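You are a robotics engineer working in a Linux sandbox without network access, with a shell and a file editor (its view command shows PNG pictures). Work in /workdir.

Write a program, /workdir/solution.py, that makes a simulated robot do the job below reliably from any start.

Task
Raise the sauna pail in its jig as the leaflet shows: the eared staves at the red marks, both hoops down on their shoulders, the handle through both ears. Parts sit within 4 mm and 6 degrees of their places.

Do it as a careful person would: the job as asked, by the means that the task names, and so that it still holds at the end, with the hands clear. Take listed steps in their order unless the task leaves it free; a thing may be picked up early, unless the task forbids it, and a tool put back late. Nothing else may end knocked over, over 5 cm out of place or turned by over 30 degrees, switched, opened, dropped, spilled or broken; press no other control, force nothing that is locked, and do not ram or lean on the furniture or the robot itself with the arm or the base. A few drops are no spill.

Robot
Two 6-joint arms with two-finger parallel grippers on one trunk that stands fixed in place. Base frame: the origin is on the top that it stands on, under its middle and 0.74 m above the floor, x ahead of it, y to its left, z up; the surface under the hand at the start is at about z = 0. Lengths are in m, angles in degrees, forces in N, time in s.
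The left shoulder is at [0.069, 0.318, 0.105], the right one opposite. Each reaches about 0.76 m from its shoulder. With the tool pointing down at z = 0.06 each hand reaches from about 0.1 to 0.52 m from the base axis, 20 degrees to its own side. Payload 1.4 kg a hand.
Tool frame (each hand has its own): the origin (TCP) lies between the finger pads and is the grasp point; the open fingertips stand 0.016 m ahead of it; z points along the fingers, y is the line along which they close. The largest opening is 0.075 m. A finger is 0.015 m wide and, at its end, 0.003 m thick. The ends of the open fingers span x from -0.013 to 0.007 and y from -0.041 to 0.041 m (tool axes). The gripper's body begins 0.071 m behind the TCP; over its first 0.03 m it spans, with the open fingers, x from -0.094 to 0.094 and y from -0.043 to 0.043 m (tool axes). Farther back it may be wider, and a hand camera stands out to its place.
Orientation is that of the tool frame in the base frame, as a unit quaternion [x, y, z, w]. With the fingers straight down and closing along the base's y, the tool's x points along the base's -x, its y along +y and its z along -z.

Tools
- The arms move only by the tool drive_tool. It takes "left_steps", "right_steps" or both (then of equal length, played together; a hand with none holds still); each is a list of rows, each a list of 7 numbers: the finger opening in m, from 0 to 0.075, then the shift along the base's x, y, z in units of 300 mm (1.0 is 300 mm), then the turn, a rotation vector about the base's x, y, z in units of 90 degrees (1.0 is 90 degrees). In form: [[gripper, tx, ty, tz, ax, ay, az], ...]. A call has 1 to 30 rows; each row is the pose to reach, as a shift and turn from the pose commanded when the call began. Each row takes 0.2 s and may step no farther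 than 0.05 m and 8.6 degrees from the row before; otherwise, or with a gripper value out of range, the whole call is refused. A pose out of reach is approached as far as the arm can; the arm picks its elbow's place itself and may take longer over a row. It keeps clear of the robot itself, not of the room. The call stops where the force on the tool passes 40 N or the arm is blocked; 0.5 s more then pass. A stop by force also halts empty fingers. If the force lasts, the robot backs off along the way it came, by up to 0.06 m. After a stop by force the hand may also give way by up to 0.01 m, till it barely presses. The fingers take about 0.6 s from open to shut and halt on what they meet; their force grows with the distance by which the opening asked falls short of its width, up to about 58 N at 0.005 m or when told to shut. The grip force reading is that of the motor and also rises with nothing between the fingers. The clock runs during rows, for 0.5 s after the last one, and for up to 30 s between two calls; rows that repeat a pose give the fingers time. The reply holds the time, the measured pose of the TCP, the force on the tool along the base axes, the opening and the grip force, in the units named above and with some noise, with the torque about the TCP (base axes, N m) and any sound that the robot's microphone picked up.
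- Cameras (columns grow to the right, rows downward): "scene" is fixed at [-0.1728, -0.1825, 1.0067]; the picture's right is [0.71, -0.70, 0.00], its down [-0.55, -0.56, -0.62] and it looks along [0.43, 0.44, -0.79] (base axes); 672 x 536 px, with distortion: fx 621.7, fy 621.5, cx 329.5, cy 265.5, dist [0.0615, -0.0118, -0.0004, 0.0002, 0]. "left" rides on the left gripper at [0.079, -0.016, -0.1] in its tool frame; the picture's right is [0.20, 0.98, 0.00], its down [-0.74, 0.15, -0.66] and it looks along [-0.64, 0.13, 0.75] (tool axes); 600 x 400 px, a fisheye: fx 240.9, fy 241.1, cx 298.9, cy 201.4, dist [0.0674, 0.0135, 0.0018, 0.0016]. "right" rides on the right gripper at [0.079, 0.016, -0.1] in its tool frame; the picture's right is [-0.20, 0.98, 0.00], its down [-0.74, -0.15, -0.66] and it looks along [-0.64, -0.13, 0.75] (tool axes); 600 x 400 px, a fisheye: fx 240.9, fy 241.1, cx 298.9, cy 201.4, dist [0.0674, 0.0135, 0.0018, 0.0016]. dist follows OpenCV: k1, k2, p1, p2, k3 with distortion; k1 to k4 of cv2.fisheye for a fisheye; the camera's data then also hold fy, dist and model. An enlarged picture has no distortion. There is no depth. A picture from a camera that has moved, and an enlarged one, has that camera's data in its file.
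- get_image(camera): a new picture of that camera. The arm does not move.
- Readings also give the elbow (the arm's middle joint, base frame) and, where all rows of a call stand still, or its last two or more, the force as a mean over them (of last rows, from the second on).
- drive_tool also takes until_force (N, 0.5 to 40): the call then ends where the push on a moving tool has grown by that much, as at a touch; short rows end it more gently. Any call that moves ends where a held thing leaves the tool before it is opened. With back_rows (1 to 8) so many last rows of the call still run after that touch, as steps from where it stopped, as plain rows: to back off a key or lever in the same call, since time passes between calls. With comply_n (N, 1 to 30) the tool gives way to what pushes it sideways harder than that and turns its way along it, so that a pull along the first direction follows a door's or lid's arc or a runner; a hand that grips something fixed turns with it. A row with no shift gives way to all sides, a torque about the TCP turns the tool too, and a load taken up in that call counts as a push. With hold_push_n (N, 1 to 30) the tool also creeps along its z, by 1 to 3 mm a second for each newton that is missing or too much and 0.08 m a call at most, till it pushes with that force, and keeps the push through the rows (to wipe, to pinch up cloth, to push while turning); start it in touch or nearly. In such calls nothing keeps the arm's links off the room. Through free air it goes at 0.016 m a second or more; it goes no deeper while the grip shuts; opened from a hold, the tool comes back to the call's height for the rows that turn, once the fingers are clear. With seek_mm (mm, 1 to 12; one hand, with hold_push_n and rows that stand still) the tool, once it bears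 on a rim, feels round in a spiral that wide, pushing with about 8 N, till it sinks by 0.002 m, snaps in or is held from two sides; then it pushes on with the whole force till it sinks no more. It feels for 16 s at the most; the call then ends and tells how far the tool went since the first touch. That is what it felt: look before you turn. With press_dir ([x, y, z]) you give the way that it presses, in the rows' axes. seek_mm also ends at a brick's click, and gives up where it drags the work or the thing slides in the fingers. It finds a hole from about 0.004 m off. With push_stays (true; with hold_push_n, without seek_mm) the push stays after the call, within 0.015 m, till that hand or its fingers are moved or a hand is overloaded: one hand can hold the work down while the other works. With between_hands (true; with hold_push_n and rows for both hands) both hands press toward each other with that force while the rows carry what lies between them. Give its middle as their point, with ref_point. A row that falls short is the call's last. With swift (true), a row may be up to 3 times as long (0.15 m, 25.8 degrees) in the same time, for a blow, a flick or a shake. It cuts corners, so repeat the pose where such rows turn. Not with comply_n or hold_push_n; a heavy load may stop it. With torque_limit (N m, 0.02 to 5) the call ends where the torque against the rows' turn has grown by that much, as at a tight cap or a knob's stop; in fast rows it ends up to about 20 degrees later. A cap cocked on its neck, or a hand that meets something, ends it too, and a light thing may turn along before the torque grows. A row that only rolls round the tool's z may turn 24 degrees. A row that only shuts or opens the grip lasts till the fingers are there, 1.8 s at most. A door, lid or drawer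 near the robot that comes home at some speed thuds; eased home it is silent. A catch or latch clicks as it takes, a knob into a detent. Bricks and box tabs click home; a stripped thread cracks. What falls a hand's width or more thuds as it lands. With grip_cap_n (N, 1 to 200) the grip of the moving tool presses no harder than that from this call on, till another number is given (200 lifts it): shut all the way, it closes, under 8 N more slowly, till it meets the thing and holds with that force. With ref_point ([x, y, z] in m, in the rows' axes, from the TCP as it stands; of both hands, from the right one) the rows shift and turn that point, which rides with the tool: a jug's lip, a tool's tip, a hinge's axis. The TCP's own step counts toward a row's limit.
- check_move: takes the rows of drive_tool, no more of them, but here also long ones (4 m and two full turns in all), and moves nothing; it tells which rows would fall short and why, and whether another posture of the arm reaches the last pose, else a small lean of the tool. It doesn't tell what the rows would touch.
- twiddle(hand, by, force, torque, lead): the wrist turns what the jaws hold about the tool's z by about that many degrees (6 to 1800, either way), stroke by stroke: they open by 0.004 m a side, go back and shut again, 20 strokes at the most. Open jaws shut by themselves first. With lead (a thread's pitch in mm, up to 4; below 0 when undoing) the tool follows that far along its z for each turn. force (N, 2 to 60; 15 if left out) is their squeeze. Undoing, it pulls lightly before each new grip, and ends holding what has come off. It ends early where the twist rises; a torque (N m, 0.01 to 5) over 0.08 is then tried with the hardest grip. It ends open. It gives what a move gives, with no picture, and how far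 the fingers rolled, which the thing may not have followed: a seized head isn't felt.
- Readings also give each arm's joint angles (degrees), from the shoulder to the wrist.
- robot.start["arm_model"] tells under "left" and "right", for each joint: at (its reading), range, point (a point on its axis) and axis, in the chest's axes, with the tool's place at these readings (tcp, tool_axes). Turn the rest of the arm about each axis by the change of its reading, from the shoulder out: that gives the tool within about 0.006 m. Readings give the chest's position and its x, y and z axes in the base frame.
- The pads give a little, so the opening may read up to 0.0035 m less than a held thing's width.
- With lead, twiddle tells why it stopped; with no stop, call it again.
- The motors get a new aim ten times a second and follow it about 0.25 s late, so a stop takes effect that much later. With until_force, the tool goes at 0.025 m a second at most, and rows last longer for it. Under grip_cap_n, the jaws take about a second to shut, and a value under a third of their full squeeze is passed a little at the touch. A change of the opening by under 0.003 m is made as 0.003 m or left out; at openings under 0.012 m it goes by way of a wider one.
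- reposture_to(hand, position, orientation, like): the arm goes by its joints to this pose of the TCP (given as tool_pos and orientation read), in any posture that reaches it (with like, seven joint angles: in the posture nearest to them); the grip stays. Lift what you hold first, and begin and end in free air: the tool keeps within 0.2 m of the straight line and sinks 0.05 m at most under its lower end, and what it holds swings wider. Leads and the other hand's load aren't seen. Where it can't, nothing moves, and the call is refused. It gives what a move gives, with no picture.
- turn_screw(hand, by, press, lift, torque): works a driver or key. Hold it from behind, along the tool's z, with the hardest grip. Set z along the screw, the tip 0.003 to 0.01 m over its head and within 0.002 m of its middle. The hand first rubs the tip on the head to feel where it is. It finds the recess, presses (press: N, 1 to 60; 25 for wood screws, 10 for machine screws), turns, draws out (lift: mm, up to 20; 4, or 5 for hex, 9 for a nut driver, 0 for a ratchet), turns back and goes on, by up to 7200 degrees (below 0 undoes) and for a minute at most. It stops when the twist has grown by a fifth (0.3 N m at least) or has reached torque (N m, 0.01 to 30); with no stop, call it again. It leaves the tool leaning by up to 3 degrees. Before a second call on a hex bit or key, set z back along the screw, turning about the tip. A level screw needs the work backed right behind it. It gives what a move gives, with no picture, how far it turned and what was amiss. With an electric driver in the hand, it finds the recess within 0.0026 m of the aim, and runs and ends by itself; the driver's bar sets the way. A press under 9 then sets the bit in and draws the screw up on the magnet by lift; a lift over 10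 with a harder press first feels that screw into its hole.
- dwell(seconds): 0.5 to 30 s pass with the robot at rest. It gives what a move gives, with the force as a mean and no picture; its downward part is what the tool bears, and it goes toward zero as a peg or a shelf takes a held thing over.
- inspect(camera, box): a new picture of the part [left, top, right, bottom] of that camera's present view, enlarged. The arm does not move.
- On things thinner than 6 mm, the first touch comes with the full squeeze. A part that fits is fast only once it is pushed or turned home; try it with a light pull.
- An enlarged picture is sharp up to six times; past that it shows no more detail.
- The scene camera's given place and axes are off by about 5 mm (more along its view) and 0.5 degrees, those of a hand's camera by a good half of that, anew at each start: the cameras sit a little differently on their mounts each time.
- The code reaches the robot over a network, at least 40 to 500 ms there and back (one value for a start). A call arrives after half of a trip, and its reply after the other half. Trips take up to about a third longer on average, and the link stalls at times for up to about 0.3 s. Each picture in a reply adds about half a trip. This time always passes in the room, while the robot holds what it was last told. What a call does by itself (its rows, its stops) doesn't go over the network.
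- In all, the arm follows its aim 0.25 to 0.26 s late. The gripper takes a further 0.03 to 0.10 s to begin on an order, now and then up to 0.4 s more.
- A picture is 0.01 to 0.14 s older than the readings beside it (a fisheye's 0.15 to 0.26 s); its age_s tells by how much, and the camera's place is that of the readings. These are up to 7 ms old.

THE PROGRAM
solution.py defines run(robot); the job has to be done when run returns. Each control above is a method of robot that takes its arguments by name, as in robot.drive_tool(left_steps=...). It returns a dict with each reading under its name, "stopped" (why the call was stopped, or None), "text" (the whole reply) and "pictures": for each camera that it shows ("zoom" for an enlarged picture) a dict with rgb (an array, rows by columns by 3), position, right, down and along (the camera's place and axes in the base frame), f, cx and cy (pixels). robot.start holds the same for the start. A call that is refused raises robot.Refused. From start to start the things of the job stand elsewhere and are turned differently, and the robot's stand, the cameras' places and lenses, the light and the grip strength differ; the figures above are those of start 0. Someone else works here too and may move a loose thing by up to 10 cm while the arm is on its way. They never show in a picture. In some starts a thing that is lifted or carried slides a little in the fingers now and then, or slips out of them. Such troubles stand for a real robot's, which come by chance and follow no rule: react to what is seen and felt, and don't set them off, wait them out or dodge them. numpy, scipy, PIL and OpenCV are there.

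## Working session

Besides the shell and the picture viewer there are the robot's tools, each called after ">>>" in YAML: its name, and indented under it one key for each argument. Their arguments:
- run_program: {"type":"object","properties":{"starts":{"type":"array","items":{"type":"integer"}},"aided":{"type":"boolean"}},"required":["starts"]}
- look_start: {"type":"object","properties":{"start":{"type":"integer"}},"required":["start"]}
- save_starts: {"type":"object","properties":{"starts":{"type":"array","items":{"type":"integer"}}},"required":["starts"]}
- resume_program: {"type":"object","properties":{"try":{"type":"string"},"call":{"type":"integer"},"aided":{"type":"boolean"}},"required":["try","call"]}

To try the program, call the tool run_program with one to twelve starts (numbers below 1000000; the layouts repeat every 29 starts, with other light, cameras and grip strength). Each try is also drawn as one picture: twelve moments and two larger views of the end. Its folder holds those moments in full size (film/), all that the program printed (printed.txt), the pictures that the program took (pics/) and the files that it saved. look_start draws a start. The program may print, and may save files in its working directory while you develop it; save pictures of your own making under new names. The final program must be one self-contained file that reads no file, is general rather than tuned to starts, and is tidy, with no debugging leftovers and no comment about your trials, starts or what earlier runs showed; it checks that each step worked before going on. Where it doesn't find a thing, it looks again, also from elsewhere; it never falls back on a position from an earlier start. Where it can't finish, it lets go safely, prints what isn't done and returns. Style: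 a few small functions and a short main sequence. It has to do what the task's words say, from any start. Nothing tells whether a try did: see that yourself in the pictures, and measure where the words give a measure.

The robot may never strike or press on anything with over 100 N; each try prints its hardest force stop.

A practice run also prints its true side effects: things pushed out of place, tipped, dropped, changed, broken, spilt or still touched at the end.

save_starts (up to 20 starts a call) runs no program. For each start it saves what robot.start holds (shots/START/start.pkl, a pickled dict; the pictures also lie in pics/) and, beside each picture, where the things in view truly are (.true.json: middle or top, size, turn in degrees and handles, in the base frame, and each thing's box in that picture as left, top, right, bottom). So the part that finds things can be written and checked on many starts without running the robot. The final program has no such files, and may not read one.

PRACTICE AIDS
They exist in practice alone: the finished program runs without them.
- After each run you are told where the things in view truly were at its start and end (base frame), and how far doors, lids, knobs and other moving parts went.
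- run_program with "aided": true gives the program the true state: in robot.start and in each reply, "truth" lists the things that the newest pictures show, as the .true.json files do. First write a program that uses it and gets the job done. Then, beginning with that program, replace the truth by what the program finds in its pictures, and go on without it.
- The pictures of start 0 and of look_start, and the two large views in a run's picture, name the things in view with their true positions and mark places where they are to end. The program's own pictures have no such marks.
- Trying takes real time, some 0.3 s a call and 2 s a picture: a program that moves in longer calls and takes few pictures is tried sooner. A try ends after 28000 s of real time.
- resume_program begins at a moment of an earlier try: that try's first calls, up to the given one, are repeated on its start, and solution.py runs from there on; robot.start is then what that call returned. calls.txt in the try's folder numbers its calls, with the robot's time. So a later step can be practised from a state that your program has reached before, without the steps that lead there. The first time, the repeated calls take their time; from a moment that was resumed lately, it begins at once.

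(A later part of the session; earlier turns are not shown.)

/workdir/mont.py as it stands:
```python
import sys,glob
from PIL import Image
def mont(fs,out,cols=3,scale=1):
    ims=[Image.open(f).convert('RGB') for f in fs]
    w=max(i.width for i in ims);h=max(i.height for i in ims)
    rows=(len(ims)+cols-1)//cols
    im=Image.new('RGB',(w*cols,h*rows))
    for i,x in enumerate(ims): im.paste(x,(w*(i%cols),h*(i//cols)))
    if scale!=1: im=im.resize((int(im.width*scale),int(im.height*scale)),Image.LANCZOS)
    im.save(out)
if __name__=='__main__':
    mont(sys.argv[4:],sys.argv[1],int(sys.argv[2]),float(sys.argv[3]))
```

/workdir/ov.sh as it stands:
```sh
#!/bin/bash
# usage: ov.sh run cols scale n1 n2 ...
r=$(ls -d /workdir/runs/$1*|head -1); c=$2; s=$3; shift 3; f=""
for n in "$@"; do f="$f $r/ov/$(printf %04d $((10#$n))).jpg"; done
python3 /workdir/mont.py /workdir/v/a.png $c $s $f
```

>>> run_program:
  starts: [0,3,6,7,8,9,11,14]

```text
start 0: the program ran to its end; ended at 16 s after 9 calls; force stops 0; side effects: none; picture: runs/025_start0/film.png
truly, at the start (base frame, m): pail bottom middle [0.415, 0.648, 0.025], turned -98.0 degrees; plain stave middle [0.226, 0.52, 0.069], turned -90.0 degrees; plain stave middle [0.278, 0.52, 0.069], turned -90.0 degrees; plain stave middle [0.33, 0.52, 0.069], turned -90.0 degrees; plain stave middle [0.382, 0.52, 0.069], turned -90.0 degrees; eared stave middle [0.434, 0.52, 0.1], turned -90.0 degrees; plain stave middle [0.226, 0.18, 0.069], turned -90.0 degrees; plain stave middle [0.278, 0.18, 0.069], turned -90.0 degrees; plain stave middle [0.33, 0.18, 0.069], turned -90.0 degrees; plain stave middle [0.382, 0.18, 0.069], turned -90.0 degrees; eared stave middle [0.434, 0.18, 0.1], turned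 -90.0 degrees; broad hoop middle [0.197, 0.678, 0.011], turned -104.0 degrees; narrow hoop middle [0.317, -0.017, 0.007], turned -92.0 degrees; pail handle middle [0.44, 0.025, 0.027], turned -90.0 degrees; new leather middle [0.3, -0.365, 0.008], turned -90.0 degrees; new leather middle [0.25, -0.44, 0.008], turned -90.0 degrees
truly, at the end (base frame, m): pail bottom middle [0.415, 0.648, 0.025], turned -98.0 degrees; plain stave middle [0.226, 0.52, 0.069], turned -90.0 degrees; plain stave middle [0.278, 0.52, 0.069], turned -90.0 degrees; plain stave middle [0.33, 0.52, 0.069], turned -90.0 degrees; plain stave middle [0.382, 0.52, 0.069], turned -90.0 degrees; eared stave middle [0.434, 0.52, 0.1], turned -90.0 degrees; plain stave middle [0.226, 0.18, 0.069], turned -90.0 degrees; plain stave middle [0.278, 0.18, 0.069], turned -90.0 degrees; plain stave middle [0.33, 0.18, 0.069], turned -90.0 degrees; plain stave middle [0.382, 0.18, 0.069], turned -90.0 degrees; eared stave middle [0.434, 0.18, 0.1], turned -90.0 degrees; broad hoop middle [0.197, 0.678, 0.011], turned -104.0 degrees; narrow hoop middle [0.317, -0.017, 0.007], turned -92.0 degrees; pail handle middle [0.44, 0.025, 0.027], turned -90.0 degrees; new leather middle [0.3, -0.365, 0.008], turned -90.0 degrees; new leather middle [0.25, -0.44, 0.008], turned -90.0 degrees
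   TROUBLE at call 2: a pose is out of reach
Trouble: a pose is out of reach
   TROUBLE at call 4: a pose is out of reach
Trouble: a pose is out of reach
   TROUBLE at call 6: a pose is out of reach
Trouble: a pose is out of reach
   TROUBLE at call 8: a pose is out of reach
Trouble: a pose is out of reach
NOT DONE looking round
== end: call 9, 46s cpu 10 0:0 1:1

start 3: the program ran to its end; ended at 185 s after 53 calls; force stops 0; side effects: none; picture: runs/025_start3/film.png
truly, at the start (base frame, m): pail bottom middle [0.434, 0.699, 0.025], turned -89.0 degrees; plain stave middle [0.226, 0.52, 0.069], turned -90.0 degrees; plain stave middle [0.278, 0.52, 0.069], turned -90.0 degrees; plain stave middle [0.33, 0.52, 0.069], turned -90.0 degrees; plain stave middle [0.382, 0.52, 0.069], turned -90.0 degrees; eared stave middle [0.434, 0.519, 0.1], turned -90.0 degrees; plain stave middle [0.226, 0.18, 0.069], turned -90.0 degrees; plain stave middle [0.278, 0.18, 0.069], turned -90.0 degrees; plain stave middle [0.33, 0.18, 0.069], turned -90.0 degrees; plain stave middle [0.382, 0.18, 0.069], turned -90.0 degrees; eared stave middle [0.434, 0.18, 0.1], turned -90.0 degrees; broad hoop middle [0.244, 0.681, 0.011], turned -89.0 degrees; narrow hoop middle [0.207, 0.002, 0.007], turned -117.0 degrees; pail handle middle [0.44, 0.025, 0.027], turned -90.0 degrees; new leather middle [0.3, -0.365, 0.008], turned -90.0 degrees; new leather middle [0.25, -0.44, 0.008], turned -90.0 degrees
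truly, at the end (base frame, m): pail bottom middle [0.434, 0.699, 0.025], turned -89.0 degrees; plain stave middle [0.226, 0.52, 0.069], turned -90.0 degrees; plain stave middle [0.278, 0.52, 0.069], turned -90.0 degrees; plain stave middle [0.33, 0.52, 0.069], turned -90.0 degrees; plain stave middle [0.382, 0.52, 0.069], turned -90.0 degrees; eared stave middle [0.434, 0.519, 0.1], turned -90.0 degrees; plain stave middle [0.226, 0.18, 0.069], turned -90.0 degrees; plain stave middle [0.278, 0.18, 0.069], turned -90.0 degrees; plain stave middle [0.33, 0.18, 0.069], turned -90.0 degrees; plain stave middle [0.382, 0.18, 0.069], turned -90.0 degrees; eared stave middle [0.434, 0.18, 0.1], turned -90.0 degrees; broad hoop middle [0.244, 0.681, 0.011], turned -89.0 degrees; narrow hoop middle [0.207, 0.002, 0.007], turned -117.0 degrees; pail handle middle [0.44, 0.025, 0.027], turned -90.0 degrees; new leather middle [0.3, -0.365, 0.008], turned -90.0 degrees; new leather middle [0.25, -0.44, 0.008], turned -90.0 degrees
   TROUBLE at call 13: a pose is out of reach
Trouble: a pose is out of reach
   TROUBLE at call 26: a pose is out of reach
Trouble: a pose is out of reach
   TROUBLE at call 39: a pose is out of reach
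Trouble: a pose is out of reach
   TROUBLE at call 52: a pose is out of reach
Trouble: a pose is out of reach
NOT DONE looking round
== end: call 53, 286s cpu 34 0:0 1:1

start 6: the program ran to its end; ended at 168 s after 53 calls; force stops 0; side effects: none; picture: runs/025_start6/film.png
truly, at the start (base frame, m): pail bottom middle [0.486, 0.691, 0.025], turned -78.0 degrees; plain stave middle [0.226, 0.52, 0.069], turned -90.0 degrees; plain stave middle [0.278, 0.52, 0.069], turned -90.0 degrees; plain stave middle [0.33, 0.52, 0.069], turned -90.0 degrees; plain stave middle [0.382, 0.52, 0.069], turned -90.0 degrees; eared stave middle [0.434, 0.52, 0.1], turned -90.0 degrees; plain stave middle [0.226, 0.18, 0.069], turned -90.0 degrees; plain stave middle [0.278, 0.18, 0.069], turned -90.0 degrees; plain stave middle [0.33, 0.18, 0.069], turned -90.0 degrees; plain stave middle [0.382, 0.18, 0.069], turned -90.0 degrees; eared stave middle [0.434, 0.18, 0.1], turned -90.0 degrees; broad hoop middle [0.278, 0.715, 0.011], turned -75.0 degrees; narrow hoop middle [0.179, 0.033, 0.007], turned -99.0 degrees; pail handle middle [0.44, 0.025, 0.027], turned -90.0 degrees; new leather middle [0.3, -0.365, 0.008], turned -90.0 degrees; new leather middle [0.25, -0.44, 0.008], turned -90.0 degrees
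truly, at the end (base frame, m): pail bottom middle [0.486, 0.691, 0.025], turned -78.0 degrees; plain stave middle [0.226, 0.52, 0.069], turned -90.0 degrees; plain stave middle [0.278, 0.52, 0.069], turned -90.0 degrees; plain stave middle [0.33, 0.52, 0.069], turned -90.0 degrees; plain stave middle [0.382, 0.52, 0.069], turned -90.0 degrees; eared stave middle [0.434, 0.52, 0.1], turned -90.0 degrees; plain stave middle [0.226, 0.18, 0.069], turned -90.0 degrees; plain stave middle [0.278, 0.18, 0.069], turned -90.0 degrees; plain stave middle [0.33, 0.18, 0.069], turned -90.0 degrees; plain stave middle [0.382, 0.18, 0.069], turned -90.0 degrees; eared stave middle [0.434, 0.18, 0.1], turned -90.0 degrees; broad hoop middle [0.278, 0.715, 0.011], turned -75.0 degrees; narrow hoop middle [0.179, 0.033, 0.007], turned -99.0 degrees; pail handle middle [0.44, 0.025, 0.027], turned -90.0 degrees; new leather middle [0.3, -0.365, 0.008], turned -90.0 degrees; new leather middle [0.25, -0.44, 0.008], turned -90.0 degrees
   TROUBLE at call 13: a pose is out of reach
Trouble: a pose is out of reach
   TROUBLE at call 26: a pose is out of reach
Trouble: a pose is out of reach
   TROUBLE at call 39: a pose is out of reach
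Trouble: a pose is out of reach
   TROUBLE at call 52: a pose is out of reach
Trouble: a pose is out of reach
NOT DONE looking round
== end: call 53, 278s cpu 36 0:0 1:1

start 7: the program ran to its end; ended at 1100 s after 684 calls; force stops 0; side effects: none; picture: runs/025_start7/film.png
truly, at the start (base frame, m): pail bottom middle [0.503, 0.672, 0.025], turned -98.0 degrees; plain stave middle [0.226, 0.52, 0.069], turned -90.0 degrees; plain stave middle [0.278, 0.52, 0.069], turned -90.0 degrees; plain stave middle [0.33, 0.52, 0.069], turned -90.0 degrees; plain stave middle [0.382, 0.52, 0.069], turned -90.0 degrees; eared stave middle [0.434, 0.519, 0.1], turned -90.0 degrees; plain stave middle [0.226, 0.18, 0.069], turned -90.0 degrees; plain stave middle [0.278, 0.18, 0.069], turned -90.0 degrees; plain stave middle [0.33, 0.18, 0.069], turned -90.0 degrees; plain stave middle [0.382, 0.18, 0.069], turned -90.0 degrees; eared stave middle [0.434, 0.18, 0.1], turned -90.0 degrees; broad hoop middle [0.278, 0.668, 0.011], turned -101.0 degrees; narrow hoop middle [0.203, 0.032, 0.007], turned -107.0 degrees; pail handle middle [0.44, 0.025, 0.027], turned -90.0 degrees; new leather middle [0.3, -0.365, 0.008], turned -90.0 degrees; new leather middle [0.25, -0.44, 0.008], turned -90.0 degrees
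truly, at the end (base frame, m): pail bottom middle [0.3, 0.351, 0.047], turned -90.0 degrees; plain stave middle [0.258, 0.41, 0.075], turned -145.0 degrees; plain stave middle [0.343, 0.41, 0.075], turned 144.0 degrees; plain stave middle [0.23, 0.374, 0.075], turned -109.0 degrees; plain stave middle [0.37, 0.373, 0.075], turned 109.0 degrees; eared stave middle [0.3, 0.424, 0.106], turned 180.0 degrees; plain stave middle [0.229, 0.329, 0.075], turned -73.0 degrees; plain stave middle [0.255, 0.292, 0.075], turned -37.0 degrees; plain stave middle [0.345, 0.291, 0.075], turned 37.0 degrees; plain stave middle [0.371, 0.328, 0.075], turned 73.0 degrees; eared stave middle [0.299, 0.284, 0.106], turned -1.0 degrees; broad hoop middle [0.3, 0.35, 0.055], turned -78.0 degrees; narrow hoop middle [0.3, 0.35, 0.111], turned -7.0 degrees; pail handle middle [0.3, 0.351, 0.179], turned -90.0 degrees; new leather middle [0.3, -0.365, 0.008], turned -90.0 degrees; new leather middle [0.25, -0.44, 0.008], turned -90.0 degrees
Trouble: the broad hoop is not where it was
   SLID at call 382 broad hoop [ 0.33 -1.25  4.11 -0.9  -6.48  0.8 ]
Trouble: the handle had to be shifted
Trouble: the handle had to be shifted
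Trouble: the handle had to be shifted
== end: call 684, 2358s cpu 168 0:0 1:1 2:16 3:47 4:80 5:116 6:146 7:185 8:210 9:237 10:266 11:299 12:324 13:351 14:445 15:447 16:517 17:519 18:623

start 8: the program ran to its end; ended at 176 s after 53 calls; force stops 0; side effects: none; picture: runs/025_start8/film.png
truly, at the start (base frame, m): pail bottom middle [0.594, 0.584, 0.025], turned -78.0 degrees; plain stave middle [0.226, 0.52, 0.069], turned -90.0 degrees; plain stave middle [0.278, 0.52, 0.069], turned -90.0 degrees; plain stave middle [0.33, 0.52, 0.069], turned -90.0 degrees; plain stave middle [0.382, 0.52, 0.069], turned -90.0 degrees; eared stave middle [0.434, 0.52, 0.1], turned -90.0 degrees; plain stave middle [0.226, 0.18, 0.069], turned -90.0 degrees; plain stave middle [0.278, 0.18, 0.069], turned -90.0 degrees; plain stave middle [0.33, 0.18, 0.069], turned -90.0 degrees; plain stave middle [0.382, 0.18, 0.069], turned -90.0 degrees; eared stave middle [0.434, 0.18, 0.1], turned -90.0 degrees; broad hoop middle [0.2, 0.691, 0.011], turned -102.0 degrees; narrow hoop middle [0.247, -0.015, 0.007], turned -89.0 degrees; pail handle middle [0.44, 0.025, 0.027], turned -90.0 degrees; new leather middle [0.3, -0.365, 0.008], turned -90.0 degrees; new leather middle [0.25, -0.44, 0.008], turned -90.0 degrees
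truly, at the end (base frame, m): pail bottom middle [0.594, 0.584, 0.025], turned -78.0 degrees; plain stave middle [0.226, 0.52, 0.069], turned -90.0 degrees; plain stave middle [0.278, 0.52, 0.069], turned -90.0 degrees; plain stave middle [0.33, 0.52, 0.069], turned -90.0 degrees; plain stave middle [0.382, 0.52, 0.069], turned -90.0 degrees; eared stave middle [0.434, 0.52, 0.1], turned -90.0 degrees; plain stave middle [0.226, 0.18, 0.069], turned -90.0 degrees; plain stave middle [0.278, 0.18, 0.069], turned -90.0 degrees; plain stave middle [0.33, 0.18, 0.069], turned -90.0 degrees; plain stave middle [0.382, 0.18, 0.069], turned -90.0 degrees; eared stave middle [0.434, 0.18, 0.1], turned -90.0 degrees; broad hoop middle [0.2, 0.691, 0.011], turned -102.0 degrees; narrow hoop middle [0.247, -0.015, 0.007], turned -89.0 degrees; pail handle middle [0.44, 0.025, 0.027], turned -90.0 degrees; new leather middle [0.3, -0.365, 0.008], turned -90.0 degrees; new leather middle [0.25, -0.44, 0.008], turned -90.0 degrees
   TROUBLE at call 13: a pose is out of reach
Trouble: a pose is out of reach
   TROUBLE at call 26: a pose is out of reach
Trouble: a pose is out of reach
   TROUBLE at call 39: a pose is out of reach
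Trouble: a pose is out of reach
   TROUBLE at call 52: a pose is out of reach
Trouble: a pose is out of reach
NOT DONE looking round
== end: call 53, 273s cpu 35 0:0 1:1

start 9: the program ran to its end; ended at 177 s after 53 calls; force stops 0; side effects: none; picture: runs/025_start9/film.png
truly, at the start (base frame, m): pail bottom middle [0.378, 0.733, 0.025], turned -97.0 degrees; plain stave middle [0.226, 0.52, 0.069], turned -90.0 degrees; plain stave middle [0.278, 0.52, 0.069], turned -90.0 degrees; plain stave middle [0.33, 0.52, 0.069], turned -90.0 degrees; plain stave middle [0.382, 0.52, 0.069], turned -90.0 degrees; eared stave middle [0.434, 0.52, 0.1], turned -90.0 degrees; plain stave middle [0.226, 0.18, 0.069], turned -90.0 degrees; plain stave middle [0.278, 0.18, 0.069], turned -90.0 degrees; plain stave middle [0.33, 0.18, 0.069], turned -90.0 degrees; plain stave middle [0.382, 0.18, 0.069], turned -90.0 degrees; eared stave middle [0.434, 0.18, 0.1], turned -90.0 degrees; broad hoop middle [0.185, 0.671, 0.011], turned -79.0 degrees; narrow hoop middle [0.278, 0.021, 0.007], turned -99.0 degrees; pail handle middle [0.44, 0.025, 0.027], turned -90.0 degrees; new leather middle [0.3, -0.365, 0.008], turned -90.0 degrees; new leather middle [0.25, -0.44, 0.008], turned -90.0 degrees
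truly, at the end (base frame, m): pail bottom middle [0.378, 0.733, 0.025], turned -97.0 degrees; plain stave middle [0.226, 0.52, 0.069], turned -90.0 degrees; plain stave middle [0.278, 0.52, 0.069], turned -90.0 degrees; plain stave middle [0.33, 0.52, 0.069], turned -90.0 degrees; plain stave middle [0.382, 0.52, 0.069], turned -90.0 degrees; eared stave middle [0.434, 0.52, 0.1], turned -90.0 degrees; plain stave middle [0.226, 0.18, 0.069], turned -90.0 degrees; plain stave middle [0.278, 0.18, 0.069], turned -90.0 degrees; plain stave middle [0.33, 0.18, 0.069], turned -90.0 degrees; plain stave middle [0.382, 0.18, 0.069], turned -90.0 degrees; eared stave middle [0.434, 0.18, 0.1], turned -90.0 degrees; broad hoop middle [0.185, 0.671, 0.011], turned -79.0 degrees; narrow hoop middle [0.278, 0.021, 0.007], turned -99.0 degrees; pail handle middle [0.44, 0.025, 0.027], turned -90.0 degrees; new leather middle [0.3, -0.365, 0.008], turned -90.0 degrees; new leather middle [0.25, -0.44, 0.008], turned -90.0 degrees
   TROUBLE at call 13: a pose is out of reach
Trouble: a pose is out of reach
   TROUBLE at call 26: a pose is out of reach
Trouble: a pose is out of reach
   TROUBLE at call 39: a pose is out of reach
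Trouble: a pose is out of reach
   TROUBLE at call 52: a pose is out of reach
Trouble: a pose is out of reach
NOT DONE looking round
== end: call 53, 296s cpu 36 0:0 1:1

start 11: the program ran to its end; ended at 1221 s after 704 calls; force stops 0; side effects: none; picture: runs/025_start11/film.png
truly, at the start (base frame, m): pail bottom middle [0.515, 0.66, 0.025], turned -65.0 degrees; plain stave middle [0.226, 0.52, 0.069], turned -90.0 degrees; plain stave middle [0.278, 0.52, 0.069], turned -90.0 degrees; plain stave middle [0.33, 0.52, 0.069], turned -90.0 degrees; plain stave middle [0.382, 0.52, 0.069], turned -90.0 degrees; eared stave middle [0.434, 0.52, 0.1], turned -90.0 degrees; plain stave middle [0.226, 0.18, 0.069], turned -90.0 degrees; plain stave middle [0.278, 0.18, 0.069], turned -90.0 degrees; plain stave middle [0.33, 0.18, 0.069], turned -90.0 degrees; plain stave middle [0.382, 0.18, 0.069], turned -90.0 degrees; eared stave middle [0.434, 0.18, 0.1], turned -90.0 degrees; broad hoop middle [0.259, 0.689, 0.011], turned -104.0 degrees; narrow hoop middle [0.218, -0.004, 0.007], turned -61.0 degrees; pail handle middle [0.44, 0.025, 0.027], turned -90.0 degrees; new leather middle [0.3, -0.365, 0.008], turned -90.0 degrees; new leather middle [0.25, -0.44, 0.008], turned -90.0 degrees
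truly, at the end (base frame, m): pail bottom middle [0.3, 0.351, 0.047], turned -54.0 degrees; plain stave middle [0.257, 0.41, 0.075], turned -144.0 degrees; plain stave middle [0.343, 0.41, 0.075], turned 144.0 degrees; plain stave middle [0.23, 0.374, 0.075], turned -109.0 degrees; plain stave middle [0.37, 0.374, 0.075], turned 109.0 degrees; eared stave middle [0.3, 0.425, 0.106], turned -180.0 degrees; plain stave middle [0.229, 0.329, 0.075], turned -73.0 degrees; plain stave middle [0.255, 0.292, 0.075], turned -37.0 degrees; plain stave middle [0.345, 0.292, 0.075], turned 37.0 degrees; plain stave middle [0.371, 0.329, 0.075], turned 73.0 degrees; eared stave middle [0.3, 0.286, 0.106], turned 0.0 degrees; broad hoop middle [0.3, 0.35, 0.055], turned -94.0 degrees; narrow hoop middle [0.3, 0.35, 0.111], turned -8.0 degrees; pail handle middle [0.44, 0.027, 0.027], turned -90.0 degrees; new leather middle [0.3, -0.365, 0.008], turned -90.0 degrees; new leather middle [0.25, -0.44, 0.008], turned -90.0 degrees
   TROUBLE at call 534: the fingers are not round the handle
   TROUBLE at call 540: the way is blocked
Trouble: the way is blocked
   TROUBLE at call 585: the way is blocked
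Trouble: the way is blocked
   SLID at call 604 handle [-3.34  0.2   3.46 -0.04  1.74 -0.55]
   TROUBLE at call 626: the way is blocked
Trouble: the way is blocked
   TROUBLE at call 667: the way is blocked
Trouble: the way is blocked
NOT DONE the handle
== end: call 704, 2389s cpu 146 0:0 1:1 2:16 3:48 4:92 5:122 6:153 7:193 8:218 9:260 10:295 11:326 12:353 13:378 14:451 15:453 16:516 17:518

start 14: the program ran to its end; ended at 171 s after 53 calls; force stops 0; side effects: none; picture: runs/025_start14/film.png
truly, at the start (base frame, m): pail bottom middle [0.466, 0.681, 0.025], turned -72.0 degrees; plain stave middle [0.226, 0.52, 0.069], turned -90.0 degrees; plain stave middle [0.278, 0.52, 0.069], turned -90.0 degrees; plain stave middle [0.33, 0.52, 0.069], turned -90.0 degrees; plain stave middle [0.382, 0.52, 0.069], turned -90.0 degrees; eared stave middle [0.434, 0.52, 0.1], turned -90.0 degrees; plain stave middle [0.226, 0.18, 0.069], turned -90.0 degrees; plain stave middle [0.278, 0.18, 0.069], turned -90.0 degrees; plain stave middle [0.33, 0.18, 0.069], turned -90.0 degrees; plain stave middle [0.382, 0.18, 0.069], turned -90.0 degrees; eared stave middle [0.434, 0.18, 0.1], turned -90.0 degrees; broad hoop middle [0.261, 0.694, 0.011], turned -93.0 degrees; narrow hoop middle [0.213, -0.007, 0.007], turned -106.0 degrees; pail handle middle [0.44, 0.025, 0.027], turned -90.0 degrees; new leather middle [0.3, -0.365, 0.008], turned -90.0 degrees; new leather middle [0.25, -0.44, 0.008], turned -90.0 degrees
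truly, at the end (base frame, m): pail bottom middle [0.466, 0.681, 0.025], turned -72.0 degrees; plain stave middle [0.226, 0.52, 0.069], turned -90.0 degrees; plain stave middle [0.278, 0.52, 0.069], turned -90.0 degrees; plain stave middle [0.33, 0.52, 0.069], turned -90.0 degrees; plain stave middle [0.382, 0.52, 0.069], turned -90.0 degrees; eared stave middle [0.434, 0.52, 0.1], turned -90.0 degrees; plain stave middle [0.226, 0.18, 0.069], turned -90.0 degrees; plain stave middle [0.278, 0.18, 0.069], turned -90.0 degrees; plain stave middle [0.33, 0.18, 0.069], turned -90.0 degrees; plain stave middle [0.382, 0.18, 0.069], turned -90.0 degrees; eared stave middle [0.434, 0.18, 0.1], turned -90.0 degrees; broad hoop middle [0.261, 0.694, 0.011], turned -93.0 degrees; narrow hoop middle [0.213, -0.007, 0.007], turned -106.0 degrees; pail handle middle [0.44, 0.025, 0.027], turned -90.0 degrees; new leather middle [0.3, -0.365, 0.008], turned -90.0 degrees; new leather middle [0.25, -0.44, 0.008], turned -90.0 degrees
   TROUBLE at call 13: a pose is out of reach
Trouble: a pose is out of reach
   TROUBLE at call 26: a pose is out of reach
Trouble: a pose is out of reach
   TROUBLE at call 39: a pose is out of reach
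Trouble: a pose is out of reach
   TROUBLE at call 52: a pose is out of reach
Trouble: a pose is out of reach
NOT DONE looking round
== end: call 53, 278s cpu 34 0:0 1:1
```

View /workdir/runs/025_start7/film.png

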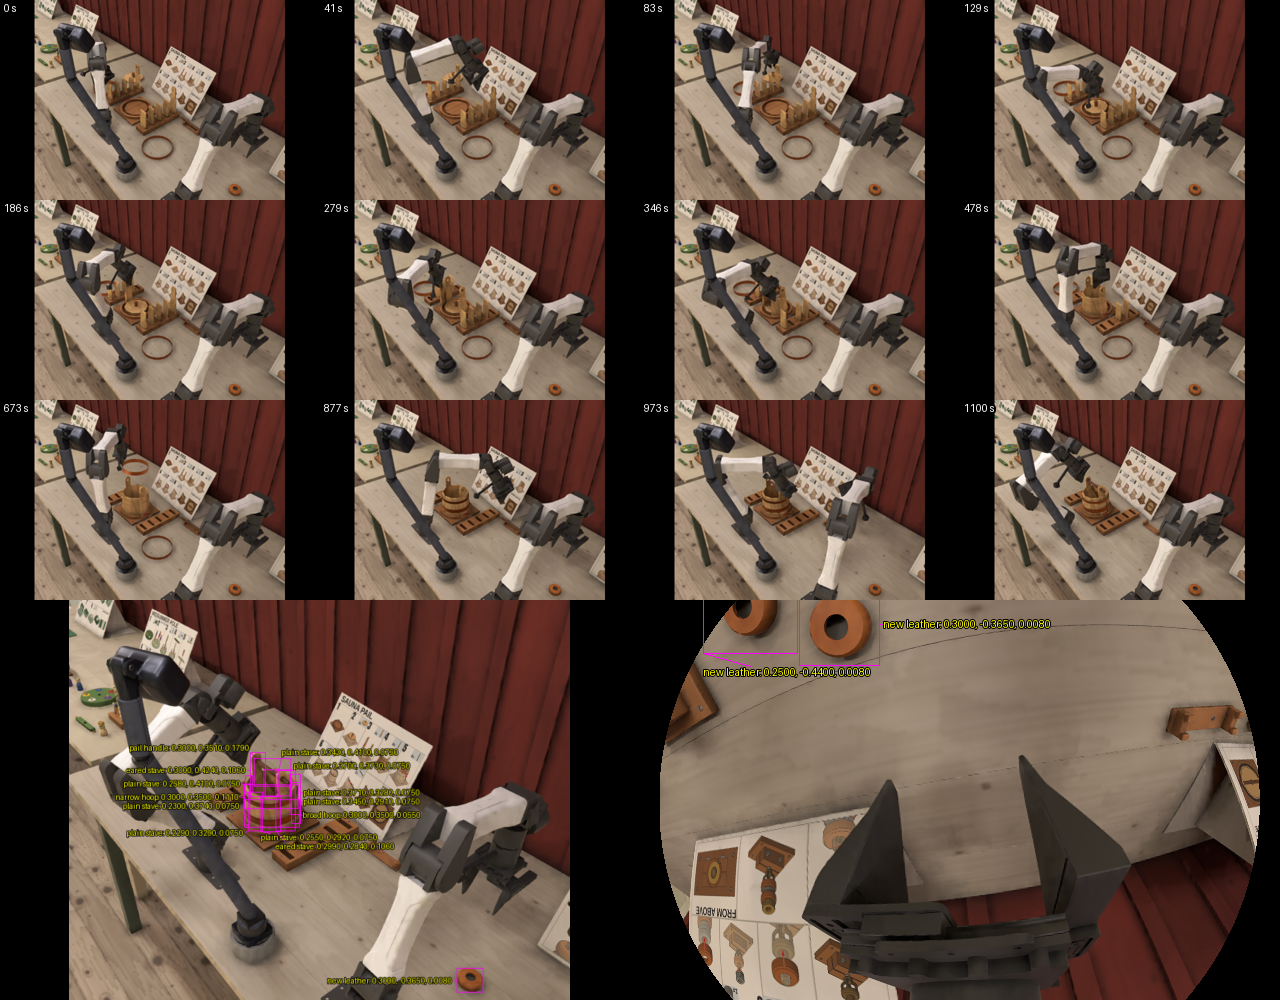

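```bash
cd /workdir; cat runs/025_start0/log.txt | head -30; sed -n '/^== 13/,$p' runs/025_start7/log.txt | grep -v "jig\|route" | cut -c1-110
```

```text
== 0 finding the jig: call 0, 0s
   [1] jig 0.72 n1325 [ 0.29  0.65 -2.28 -0.73  0.16  0.04]
   [1] jig 0.29 n1326 [ 9.39 -0.61 -0.07 -0.18  0.06  0.04]
   [1] jig 0.36 n1324 [-15.08  -5.45   0.42   0.55   0.07   4.71]
   [1] leaflet 0.89 n366 [-0.48 -2.3  -1.88 -0.09  0.36  0.36]
   [1] leaflet 0.64 n366 [-0.88 -1.61 -2.09 -1.06 -0.22 -0.55]
   [1] leaflet 0.57 n366 [-0.51 -4.74 -0.45 -0.09 -0.03  0.45]
== 1 looking round: call 1, 17s
   [2] jig 0.87 n369 [ 2.65  3.9  -6.75  2.05  0.53 -1.15]
   [2] hand 0.98 n52 [-3.46 -0.52  0.81  0.08 -0.11 -0.02]
   TROUBLE at call 2: a pose is out of reach
   [4] jig 0.87 n366 [-0.08 -0.05 -0.05  0.01 -0.02  0.  ]
   [4] hand 0.94 n52 [ 0.02 -0.03  0.03  0.01 -0.02 -0.02]
   TROUBLE at call 4: a pose is out of reach
   [6] jig 0.87 n366 [ 0.01 -0.05 -0.04 -0.   -0.    0.  ]
   [6] hand 0.98 n52 [ 0.04 -0.07  0.07 -0.02 -0.03 -0.02]
   TROUBLE at call 6: a pose is out of reach
   [8] jig 0.88 n366 [ 0.  0.  0.  0.  0. -0.]
   [8] hand 0.96 n52 [ 0.01 -0.06  0.04 -0.01 -0.02 -0.02]
   TROUBLE at call 8: a pose is out of reach
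NOT DONE looking round
== end: call 9, 46s cpu 10 0:0 1:1
== 13 the broad hoop: call 351, 1327s
   [355] broad hoop 0.86 n290 [ 1.56  0.19  0.85 -0.31 -0.35  0.  ]
   settle 1.12 in 1
   [359] broad hoop 0.30 n282 [ 8.17 10.63 -0.27  0.03 -0.01  0.  ]
   [367] broad hoop 0.76 n382 [ 2.4  -0.27  0.17  0.03  0.06  0.  ]
   [367] broad hoop 0.25 n382 [-8.97 -1.29  0.64  0.09 -0.34 -0.  ]
   [367] broad hoop 0.31 n382 [ 1.23 11.24 -0.03 -0.19  0.07 -0.  ]
   [370] broad hoop 0.87 n301 [-0.05  0.32 -1.33 -0.29 -0.12  0.  ]
   settle 0.78 in 2
   [375] broad hoop 0.92 n300 [0.02 1.09 1.26 0.21 0.07 0.  ]
   near True [ 0.42 -0.47  1.91  0.11 -0.29  0.01] 4 6
   width 2.1
   [379] broad hoop 0.94 n295 [-1.08 -1.15 -1.27 -0.42 -0.03 -0.27]
   [379] broad hoop 0.96 n293 [-1.73 -1.03 -1.08 -0.08 -0.02  0.29]
   [382] broad hoop 0.20 n300 [-0.16  0.99 -0.12 -0.33 -0.14 -1.66]
   [382] broad hoop 0.83 n300 [ 0.33 -1.25  4.11 -0.9  -6.48  0.8 ]
   SLID at call 382 broad hoop [ 0.33 -1.25  4.11 -0.9  -6.48  0.8 ]
   settle 0.57 in 14
   [400] broad hoop 0.87 n300 [-0.09 -0.   -0.13 -0.03 -0.02  0.  ]
   [400] broad hoop 0.87 n300 [-0.11  0.01 -0.17 -0.03 -0.02  0.02]
   [411] broad hoop 0.86 n287 [-0.08 -0.01 -0.12 -0.07  0.01 -0.02]
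   [411] broad hoop 0.86 n286 [-0.13  0.01 -0.15 -0.05  0.02  0.03]
   settle 0.46 in 2
   [427] broad hoop 0.86 n264 [-0.17  0.04 -0.27 -0.1  -0.03  0.01]
   [427] broad hoop 0.86 n262 [-0.23  0.04 -0.37 -0.1  -0.04  0.07]
== 14 its seat: call 445, 1587s
   [447] broad hoop 0.54 n167 [-0.26  0.68 -1.12 -1.41  1.65 -0.  ]
   [447] broad hoop 0.56 n179 [-0.51  0.1  -5.67  0.01 -0.16 -0.  ]
   [447] broad hoop 0.51 n182 [ -0.69  -0.63 -10.92   0.54  -1.02  -0.  ]
   [447] broad hoop 0.36 n177 [-0.53  2.12  1.66  2.32  1.04  0.  ]
   [447] broad hoop 0.35 n182 [-0.14  0.94 -3.57  2.48 -0.77  0.  ]
   [447] broad hoop 0.25 n190 [-0.38  1.05 -4.36 -2.38 -3.9   0.  ]
   [447] broad hoop 0.33 n189 [-1.03  1.88 -8.87 -0.01  1.03  0.  ]
   near True [-0.51  0.1   2.33  0.01 -0.16 -0.  ] 3 3
== 15 the narrow hoop: call 447, 1604s
   [450] narrow hoop 0.00 n52 [0. 0. 0. 0. 0. 0.]
   [450] narrow hoop 0.25 n367 [-14.16  -1.54  -0.72   0.11   0.17   0.  ]
   [450] narrow hoop 0.00 n46 [0. 0. 0. 0. 0. 0.]
   [453] narrow hoop 0.56 n370 [-0.33  0.66 -0.13 -0.19  0.    0.  ]
   [453] narrow hoop 0.00 n37 [0. 0. 0. 0. 0. 0.]
   [453] narrow hoop 0.22 n368 [ 2.04  4.17 -0.1  -0.15  0.15 -0.  ]
   [457] narrow hoop 0.88 n296 [-0.63  3.04  1.04 -0.54  0.3  -0.  ]
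   settle 0.88 in 3
   [463] narrow hoop 0.91 n308 [-0.41  0.86 -0.28  0.27 -0.08 -0.  ]
   near True [-1.33 -0.31  0.65  0.35 -0.07 -0.09] 4 6
   width 1.4
   [467] narrow hoop 0.91 n318 [-0.18 -0.37  0.05 -1.51  0.11 -2.04]
   [467] narrow hoop 0.89 n317 [-2.12 -0.17  1.58 -0.37  0.13 -0.59]
   [470] narrow hoop 0.87 n317 [-0.14 -0.54  0.1  -1.51  0.26 -1.95]
   [470] narrow hoop 0.87 n314 [-2.03 -0.29  1.53 -0.37  0.34 -0.48]
   settle 0.49 in 8
   [484] narrow hoop 0.85 n317 [-0.11 -0.55  0.13 -1.51  0.37 -1.93]
   [484] narrow hoop 0.85 n315 [-2.   -0.33  1.57 -0.37  0.45 -0.47]
   [495] narrow hoop 0.87 n282 [-0.19 -0.5   0.04 -1.64  0.39 -1.91]
   [495] narrow hoop 0.86 n279 [-2.03 -0.23  1.45 -0.43  0.54 -0.42]
   settle 0.50 in 1
   [510] narrow hoop 0.79 n276 [-0.26 -0.5  -0.05 -1.68  0.4  -1.88]
   [510] narrow hoop 0.85 n272 [-2.08 -0.25  1.33 -0.46  0.57 -0.36]
== 16 its seat: call 517, 1824s
   [519] narrow hoop 0.55 n182 [ 0.41  0.    0.04 -0.53  0.24  0.  ]
   [519] narrow hoop 0.52 n182 [ 0.04 -0.76 -4.8   0.61 -1.03 -0.  ]
   [519] narrow hoop 0.50 n183 [ -0.16  -1.17 -11.92   0.81  -1.12   0.  ]
   [519] narrow hoop 0.42 n175 [ 2.92  0.13 -9.95 -1.45  2.52 -0.  ]
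   [519] narrow hoop 0.24 n292 [ 2.03 -0.77 -2.84  1.54  1.28 -0.  ]
   [519] narrow hoop 0.24 n294 [  1.83  -1.   -10.61   1.45   1.24  -0.  ]
   [519] narrow hoop 0.20 n316 [-0.18  0.45  0.7   4.64  0.15 -0.  ]
   near True [ 0.41  0.    0.04 -0.53  0.24  0.  ] 3 3
== 17 the handle: call 519, 1837s
   [521] eared stave 0.68 n168 [-0.05 -0.27  0.07  0.06 -0.11  0.06]
   [521] eared stave 0.58 n107 [-0.14 -2.35  0.11  0.69  0.02 -0.23]
   [525] handle 0.78 n116 [-1.54  0.32  1.05  0.12 -0.    0.09]
   settle 0.61 in 3
   [531] handle 0.82 n124 [ 0.7  -0.33 -0.59 -0.04 -0.    0.97]
   near True [ 0.13  0.15 -1.06  0.07 -0.46  1.08] 4 6
   width 12.6
   [535] handle 0.79 n110 [-0.16 -0.53 -0.12  0.18  0.01  0.71]
   [535] handle 0.82 n111 [-0.69 -0.41  0.37  0.16  0.88  0.53]
   [539] handle 0.86 n111 [-0.39 -0.35  0.29  0.05 -0.08  0.69]
   [539] handle 0.91 n104 [-2.02 -0.02  2.12  0.04 -0.28  0.71]
   [540] eared stave 0.64 n146 [ 0.01 -0.    0.01  0.04  0.11  0.13]
   [540] handle 0.87 n165 [-0.   -0.71  0.41  0.    0.25 -0.03]
   near False [  1.16 -11.76  -1.29   1.22   0.22  -0.15] 1.2 2
   settle 0.43 in 11
   [552] handle 0.86 n111 [-0.41 -0.28  0.3   0.01 -0.08  0.64]
   [552] handle 0.92 n105 [-1.96  0.02  2.07  0.02 -0.63  0.73]
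   [553] eared stave 0.66 n146 [ 0.02 -0.    0.02  0.03  0.13  0.12]
   [553] handle 0.79 n185 [ 0.08 -0.89  0.67  0.    0.28  0.05]
   near True [ 0.19 -0.49  0.01  0.09  0.35 -0.  ] 1.2 2
   [598] handle 0.00 n94 [0. 0. 0. 0. 0. 0.]
   [598] handle 0.00 n94 [0. 0. 0. 0. 0. 0.]
   [599] eared stave 0.81 n74 [ 0.    0.    0.    0.18 -0.4   0.58]
   [599] handle 0.63 n132 [-0.2  -2.83 -1.66  0.   -0.22 -0.29]
   near False [ -3.08 -10.28  -1.12  -0.4    0.16  -0.08] 1.2 2
   settle 0.51 in 7
   [607] handle 0.00 n90 [0. 0. 0. 0. 0. 0.]
   [607] handle 0.00 n90 [0. 0. 0. 0. 0. 0.]
   [608] eared stave 0.77 n73 [-0.    0.    0.    0.2  -0.41  0.59]
   [608] handle 0.68 n149 [-0.02 -0.31 -0.3   0.   -0.07  0.15]
   near True [-0.    0.32  0.32  0.1   0.51 -0.2 ] 1.2 2
   [619] handle 0.00 n86 [0. 0. 0. 0. 0. 0.]
   [619] handle 0.00 n86 [0. 0. 0. 0. 0. 0.]
   settle 0.52 in 2
== 18 its centring: call 623, 2168s
   [625] handle 0.71 n221 [ 1.79 -2.04  0.46 -0.05  0.   -0.73]
   near False [ 1.02 -2.21  0.66 -0.34  0.39 -0.7 ] 2.5 3
   [628] handle 0.74 n101 [ 0.42  1.81 -0.07  0.01 -0.   -0.56]
   settle 0.62 in 2
   [633] handle 0.71 n98 [ 1.13 -0.24 -0.66 -0.04 -0.    0.82]
   near True [ 0.55 -0.34 -0.8   0.22 -0.39  0.87] 4 6
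   width 12.4
   [637] handle 0.00 n93 [0. 0. 0. 0. 0. 0.]
   [637] handle 0.00 n93 [0. 0. 0. 0. 0. 0.]
   [638] handle 0.00 n93 [0. 0. 0. 0. 0. 0.]
   [638] handle 0.00 n93 [0. 0. 0. 0. 0. 0.]
   settle 0.72 in 4
   [648] handle 0.63 n225 [-2.09 -5.29  0.12  0.8  -0.    0.53]
   near False [-2.   -5.97  0.25  0.84  0.56  0.33] 2.5 3
   [651] handle 0.65 n100 [ 0.55  2.24 -1.27 -0.07  0.   -1.47]
   settle 0.78 in 0
   [654] handle 0.76 n101 [ 1.09  2.   -1.23 -0.06 -0.    0.36]
   near True [-1.6  -0.36 -1.3   0.15 -0.06  0.35] 4 6
   width 12.4
   [658] handle 0.00 n90 [0. 0. 0. 0. 0. 0.]
   [658] handle 0.00 n90 [0. 0. 0. 0. 0. 0.]
   [659] handle 0.00 n90 [0. 0. 0. 0. 0. 0.]
   [659] handle 0.00 n90 [0. 0. 0. 0. 0. 0.]
   settle 0.76 in 1
   [666] handle 0.63 n224 [-1.63 -4.37  0.84  0.38 -0.    0.67]
   near False [-1.01 -4.54 -0.05  0.81  0.1   0.4 ] 2.5 3
   [669] handle 0.72 n100 [-0.61  3.72 -0.64 -0.    0.   -2.27]
   settle 0.99 in 1
   [673] handle 0.74 n103 [ 1.64  0.17 -0.36 -0.03 -0.    1.16]
   near True [ 0.09 -0.61 -1.54 -0.16 -0.58  1.02] 4 6
   width 12.4
   [677] handle 0.00 n93 [0. 0. 0. 0. 0. 0.]
   [677] handle 0.00 n93 [0. 0. 0. 0. 0. 0.]
   [678] handle 0.00 n93 [0. 0. 0. 0. 0. 0.]
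   [678] handle 0.00 n93 [0. 0. 0. 0. 0. 0.]
   settle 0.33 in 1
   [684] handle 0.86 n221 [ 0.82  0.13 -1.6   0.28  0.   -0.86]
   near True [ 1.27  0.12 -1.85  0.46 -1.14 -0.94] 2.5 3
== end: call 684, 2358s cpu 168 0:0 1:1 2:16 3:47 4:80 5:116 6:146 7:185 8:210 9:237 10:266 11:299 12:324 13:3
```

```bash
cd /workdir; ls runs/025_start7/pics | tail -30 | tr '\n' ' '; ls runs/025_start7/ov | tr '\n' ' '; sed -n '/^== 4 /,/^== 5 /p' runs/025_start7/log.txt | grep -v "jig\|route" | cut -c1-110; ./ov.sh 025_start7 2 0.6 447 521 625 684
```

```text
687_left.json 687_left.png 688_left.json 688_left.png 699_left.json 699_left.png 702_left.json 702_left.png 705_left.json 705_left.png 707_left.json 707_left.png 709_left.json 709_left.png 710_left.json 710_left.png 717_left.json 717_left.png 720_left.json 720_left.png 725_left.json 725_left.png 727_left.json 727_left.png 729_left.json 729_left.png 730_left.json 730_left.png 736_left.json 736_left.png 0001.jpg 0002.jpg 0005.jpg 0007.jpg 0010.jpg 0013.jpg 0016.jpg 0019.jpg 0023.jpg 0025.jpg 0027.jpg 0031.jpg 0039.jpg 0044.jpg 0047.jpg 0051.jpg 0058.jpg 0060.jpg 0062.jpg 0065.jpg 0070.jpg 0075.jpg 0077.jpg 0080.jpg 0084.jpg 0091.jpg 0093.jpg 0095.jpg 0098.jpg 0108.jpg 0111.jpg 0113.jpg 0116.jpg 0120.jpg 0125.jpg 0127.jpg 0129.jpg 0131.jpg 0137.jpg 0141.jpg 0143.jpg 0146.jpg 0150.jpg 0156.jpg 0158.jpg 0160.jpg 0162.jpg 0169.jpg 0180.jpg 0182.jpg 0185.jpg 0189.jpg 0193.jpg 0195.jpg 0197.jpg 0199.jpg 0202.jpg 0205.jpg 0207.jpg 0210.jpg 0213.jpg 0216.jpg 0218.jpg 0220.jpg 0223.jpg 0228.jpg 0232.jpg 0234.jpg 0237.jpg 0241.jpg 0245.jpg 0247.jpg 0249.jpg 0251.jpg 0258.jpg 0261.jpg 0263.jpg 0266.jpg 0269.jpg 0275.jpg 0277.jpg 0279.jpg 0282.jpg 0290.jpg 0294.jpg 0296.jpg 0299.jpg 0302.jpg 0308.jpg 0310.jpg 0312.jpg 0314.jpg 0317.jpg 0319.jpg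 0321.jpg 0324.jpg 0328.jpg 0332.jpg 0334.jpg 0336.jpg 0339.jpg 0341.jpg 0346.jpg 0348.jpg 0351.jpg 0355.jpg 0359.jpg 0367.jpg 0370.jpg 0375.jpg 0377.jpg 0379.jpg 0382.jpg 0400.jpg 0411.jpg 0427.jpg 0447.jpg 0450.jpg 0453.jpg 0457.jpg 0463.jpg 0465.jpg 0467.jpg 0470.jpg 0484.jpg 0495.jpg 0510.jpg 0519.jpg 0521.jpg 0525.jpg 0531.jpg 0533.jpg 0535.jpg 0538.jpg 0539.jpg 0540.jpg 0552.jpg 0553.jpg 0598.jpg 0599.jpg 0607.jpg 0608.jpg 0619.jpg 0625.jpg 0628.jpg 0633.jpg 0635.jpg 0637.jpg 0638.jpg 0648.jpg 0651.jpg 0654.jpg 0656.jpg 0658.jpg 0659.jpg 0666.jpg 0669.jpg 0673.jpg 0675.jpg 0677.jpg 0678.jpg 0684.jpg == 4 the stave at 270 degrees: call 80, 394s
   [84] eared stave 0.53 n137 [-0.95 -0.05 -0.09  0.    0.12 -0.74]
   settle 0.83 in 4
   [91] eared stave 0.61 n165 [ 0.39  0.04  0.12 -0.01  0.01  0.52]
   near True [-0.65 -1.13  0.51  0.87 -0.23  0.21] 4 6
   width 6.0
   [95] eared stave 0.65 n126 [-0.06 -0.6  -0.05  0.64  0.02  0.18]
   [95] eared stave 0.64 n122 [ 0.16 -0.42  0.43  0.51  1.49 -0.25]
   [98] eared stave 0.68 n126 [-0.08 -0.48 -0.03  0.56  0.02 -0.  ]
   [98] eared stave 0.69 n124 [-0.2  -0.37  0.91  0.6   0.83 -0.07]
   settle 0.53 in 9
   [108] eared stave 0.63 n126 [-0.09 -0.38 -0.06  0.26  0.02 -0.26]
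   [108] eared stave 0.67 n124 [ 0.05 -0.35  0.67  0.46  1.16 -0.33]
   settle 0.60 in 2
   [111] eared stave 0.60 n126 [-0.11 -0.28 -0.06  0.05  0.03 -0.4 ]
   [111] eared stave 0.64 n124 [-0.07 -0.25  0.78  0.25  1.21 -0.47]
   near True [ 0.8   0.52  0.3   0.14  0.   -0.1 ] 2.5 2.5
   [113] eared stave 0.62 n126 [-0.1  -0.3  -0.08  0.03  0.04 -0.41]
   [113] eared stave 0.62 n120 [-1.06  0.03  0.73  0.15  2.21 -0.78]
   near True [-1.47 -0.26  0.8   0.5   0.31 -0.39] 3.5 3
   [116] eared stave 0.62 n127 [ 0.08  0.51 -0.61 -0.53  0.13  0.03]
   near True [-1.38  0.25  0.19 -0.03  0.43 -0.36] 3 4
== 5 the stave at 126 degrees: call 116, 537s
```

View /workdir/v/a.png

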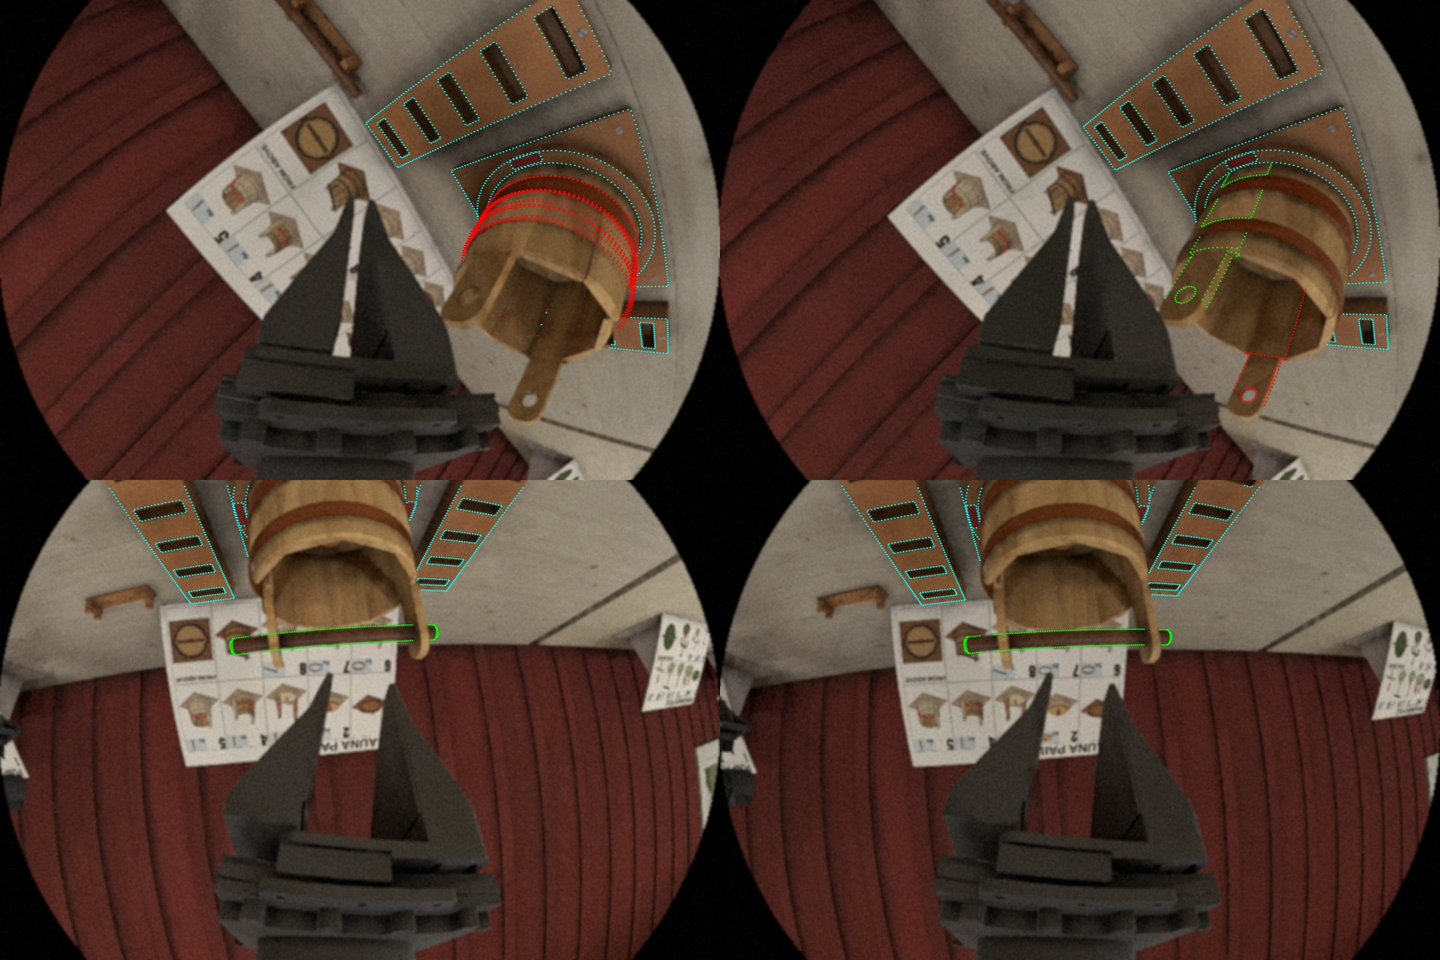

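```bash
cd /workdir; ./ov.sh 025_start7 3 0.5 113 116 160 169 182 185 296 299 314 321 324 346
```

```text
(no output)
```

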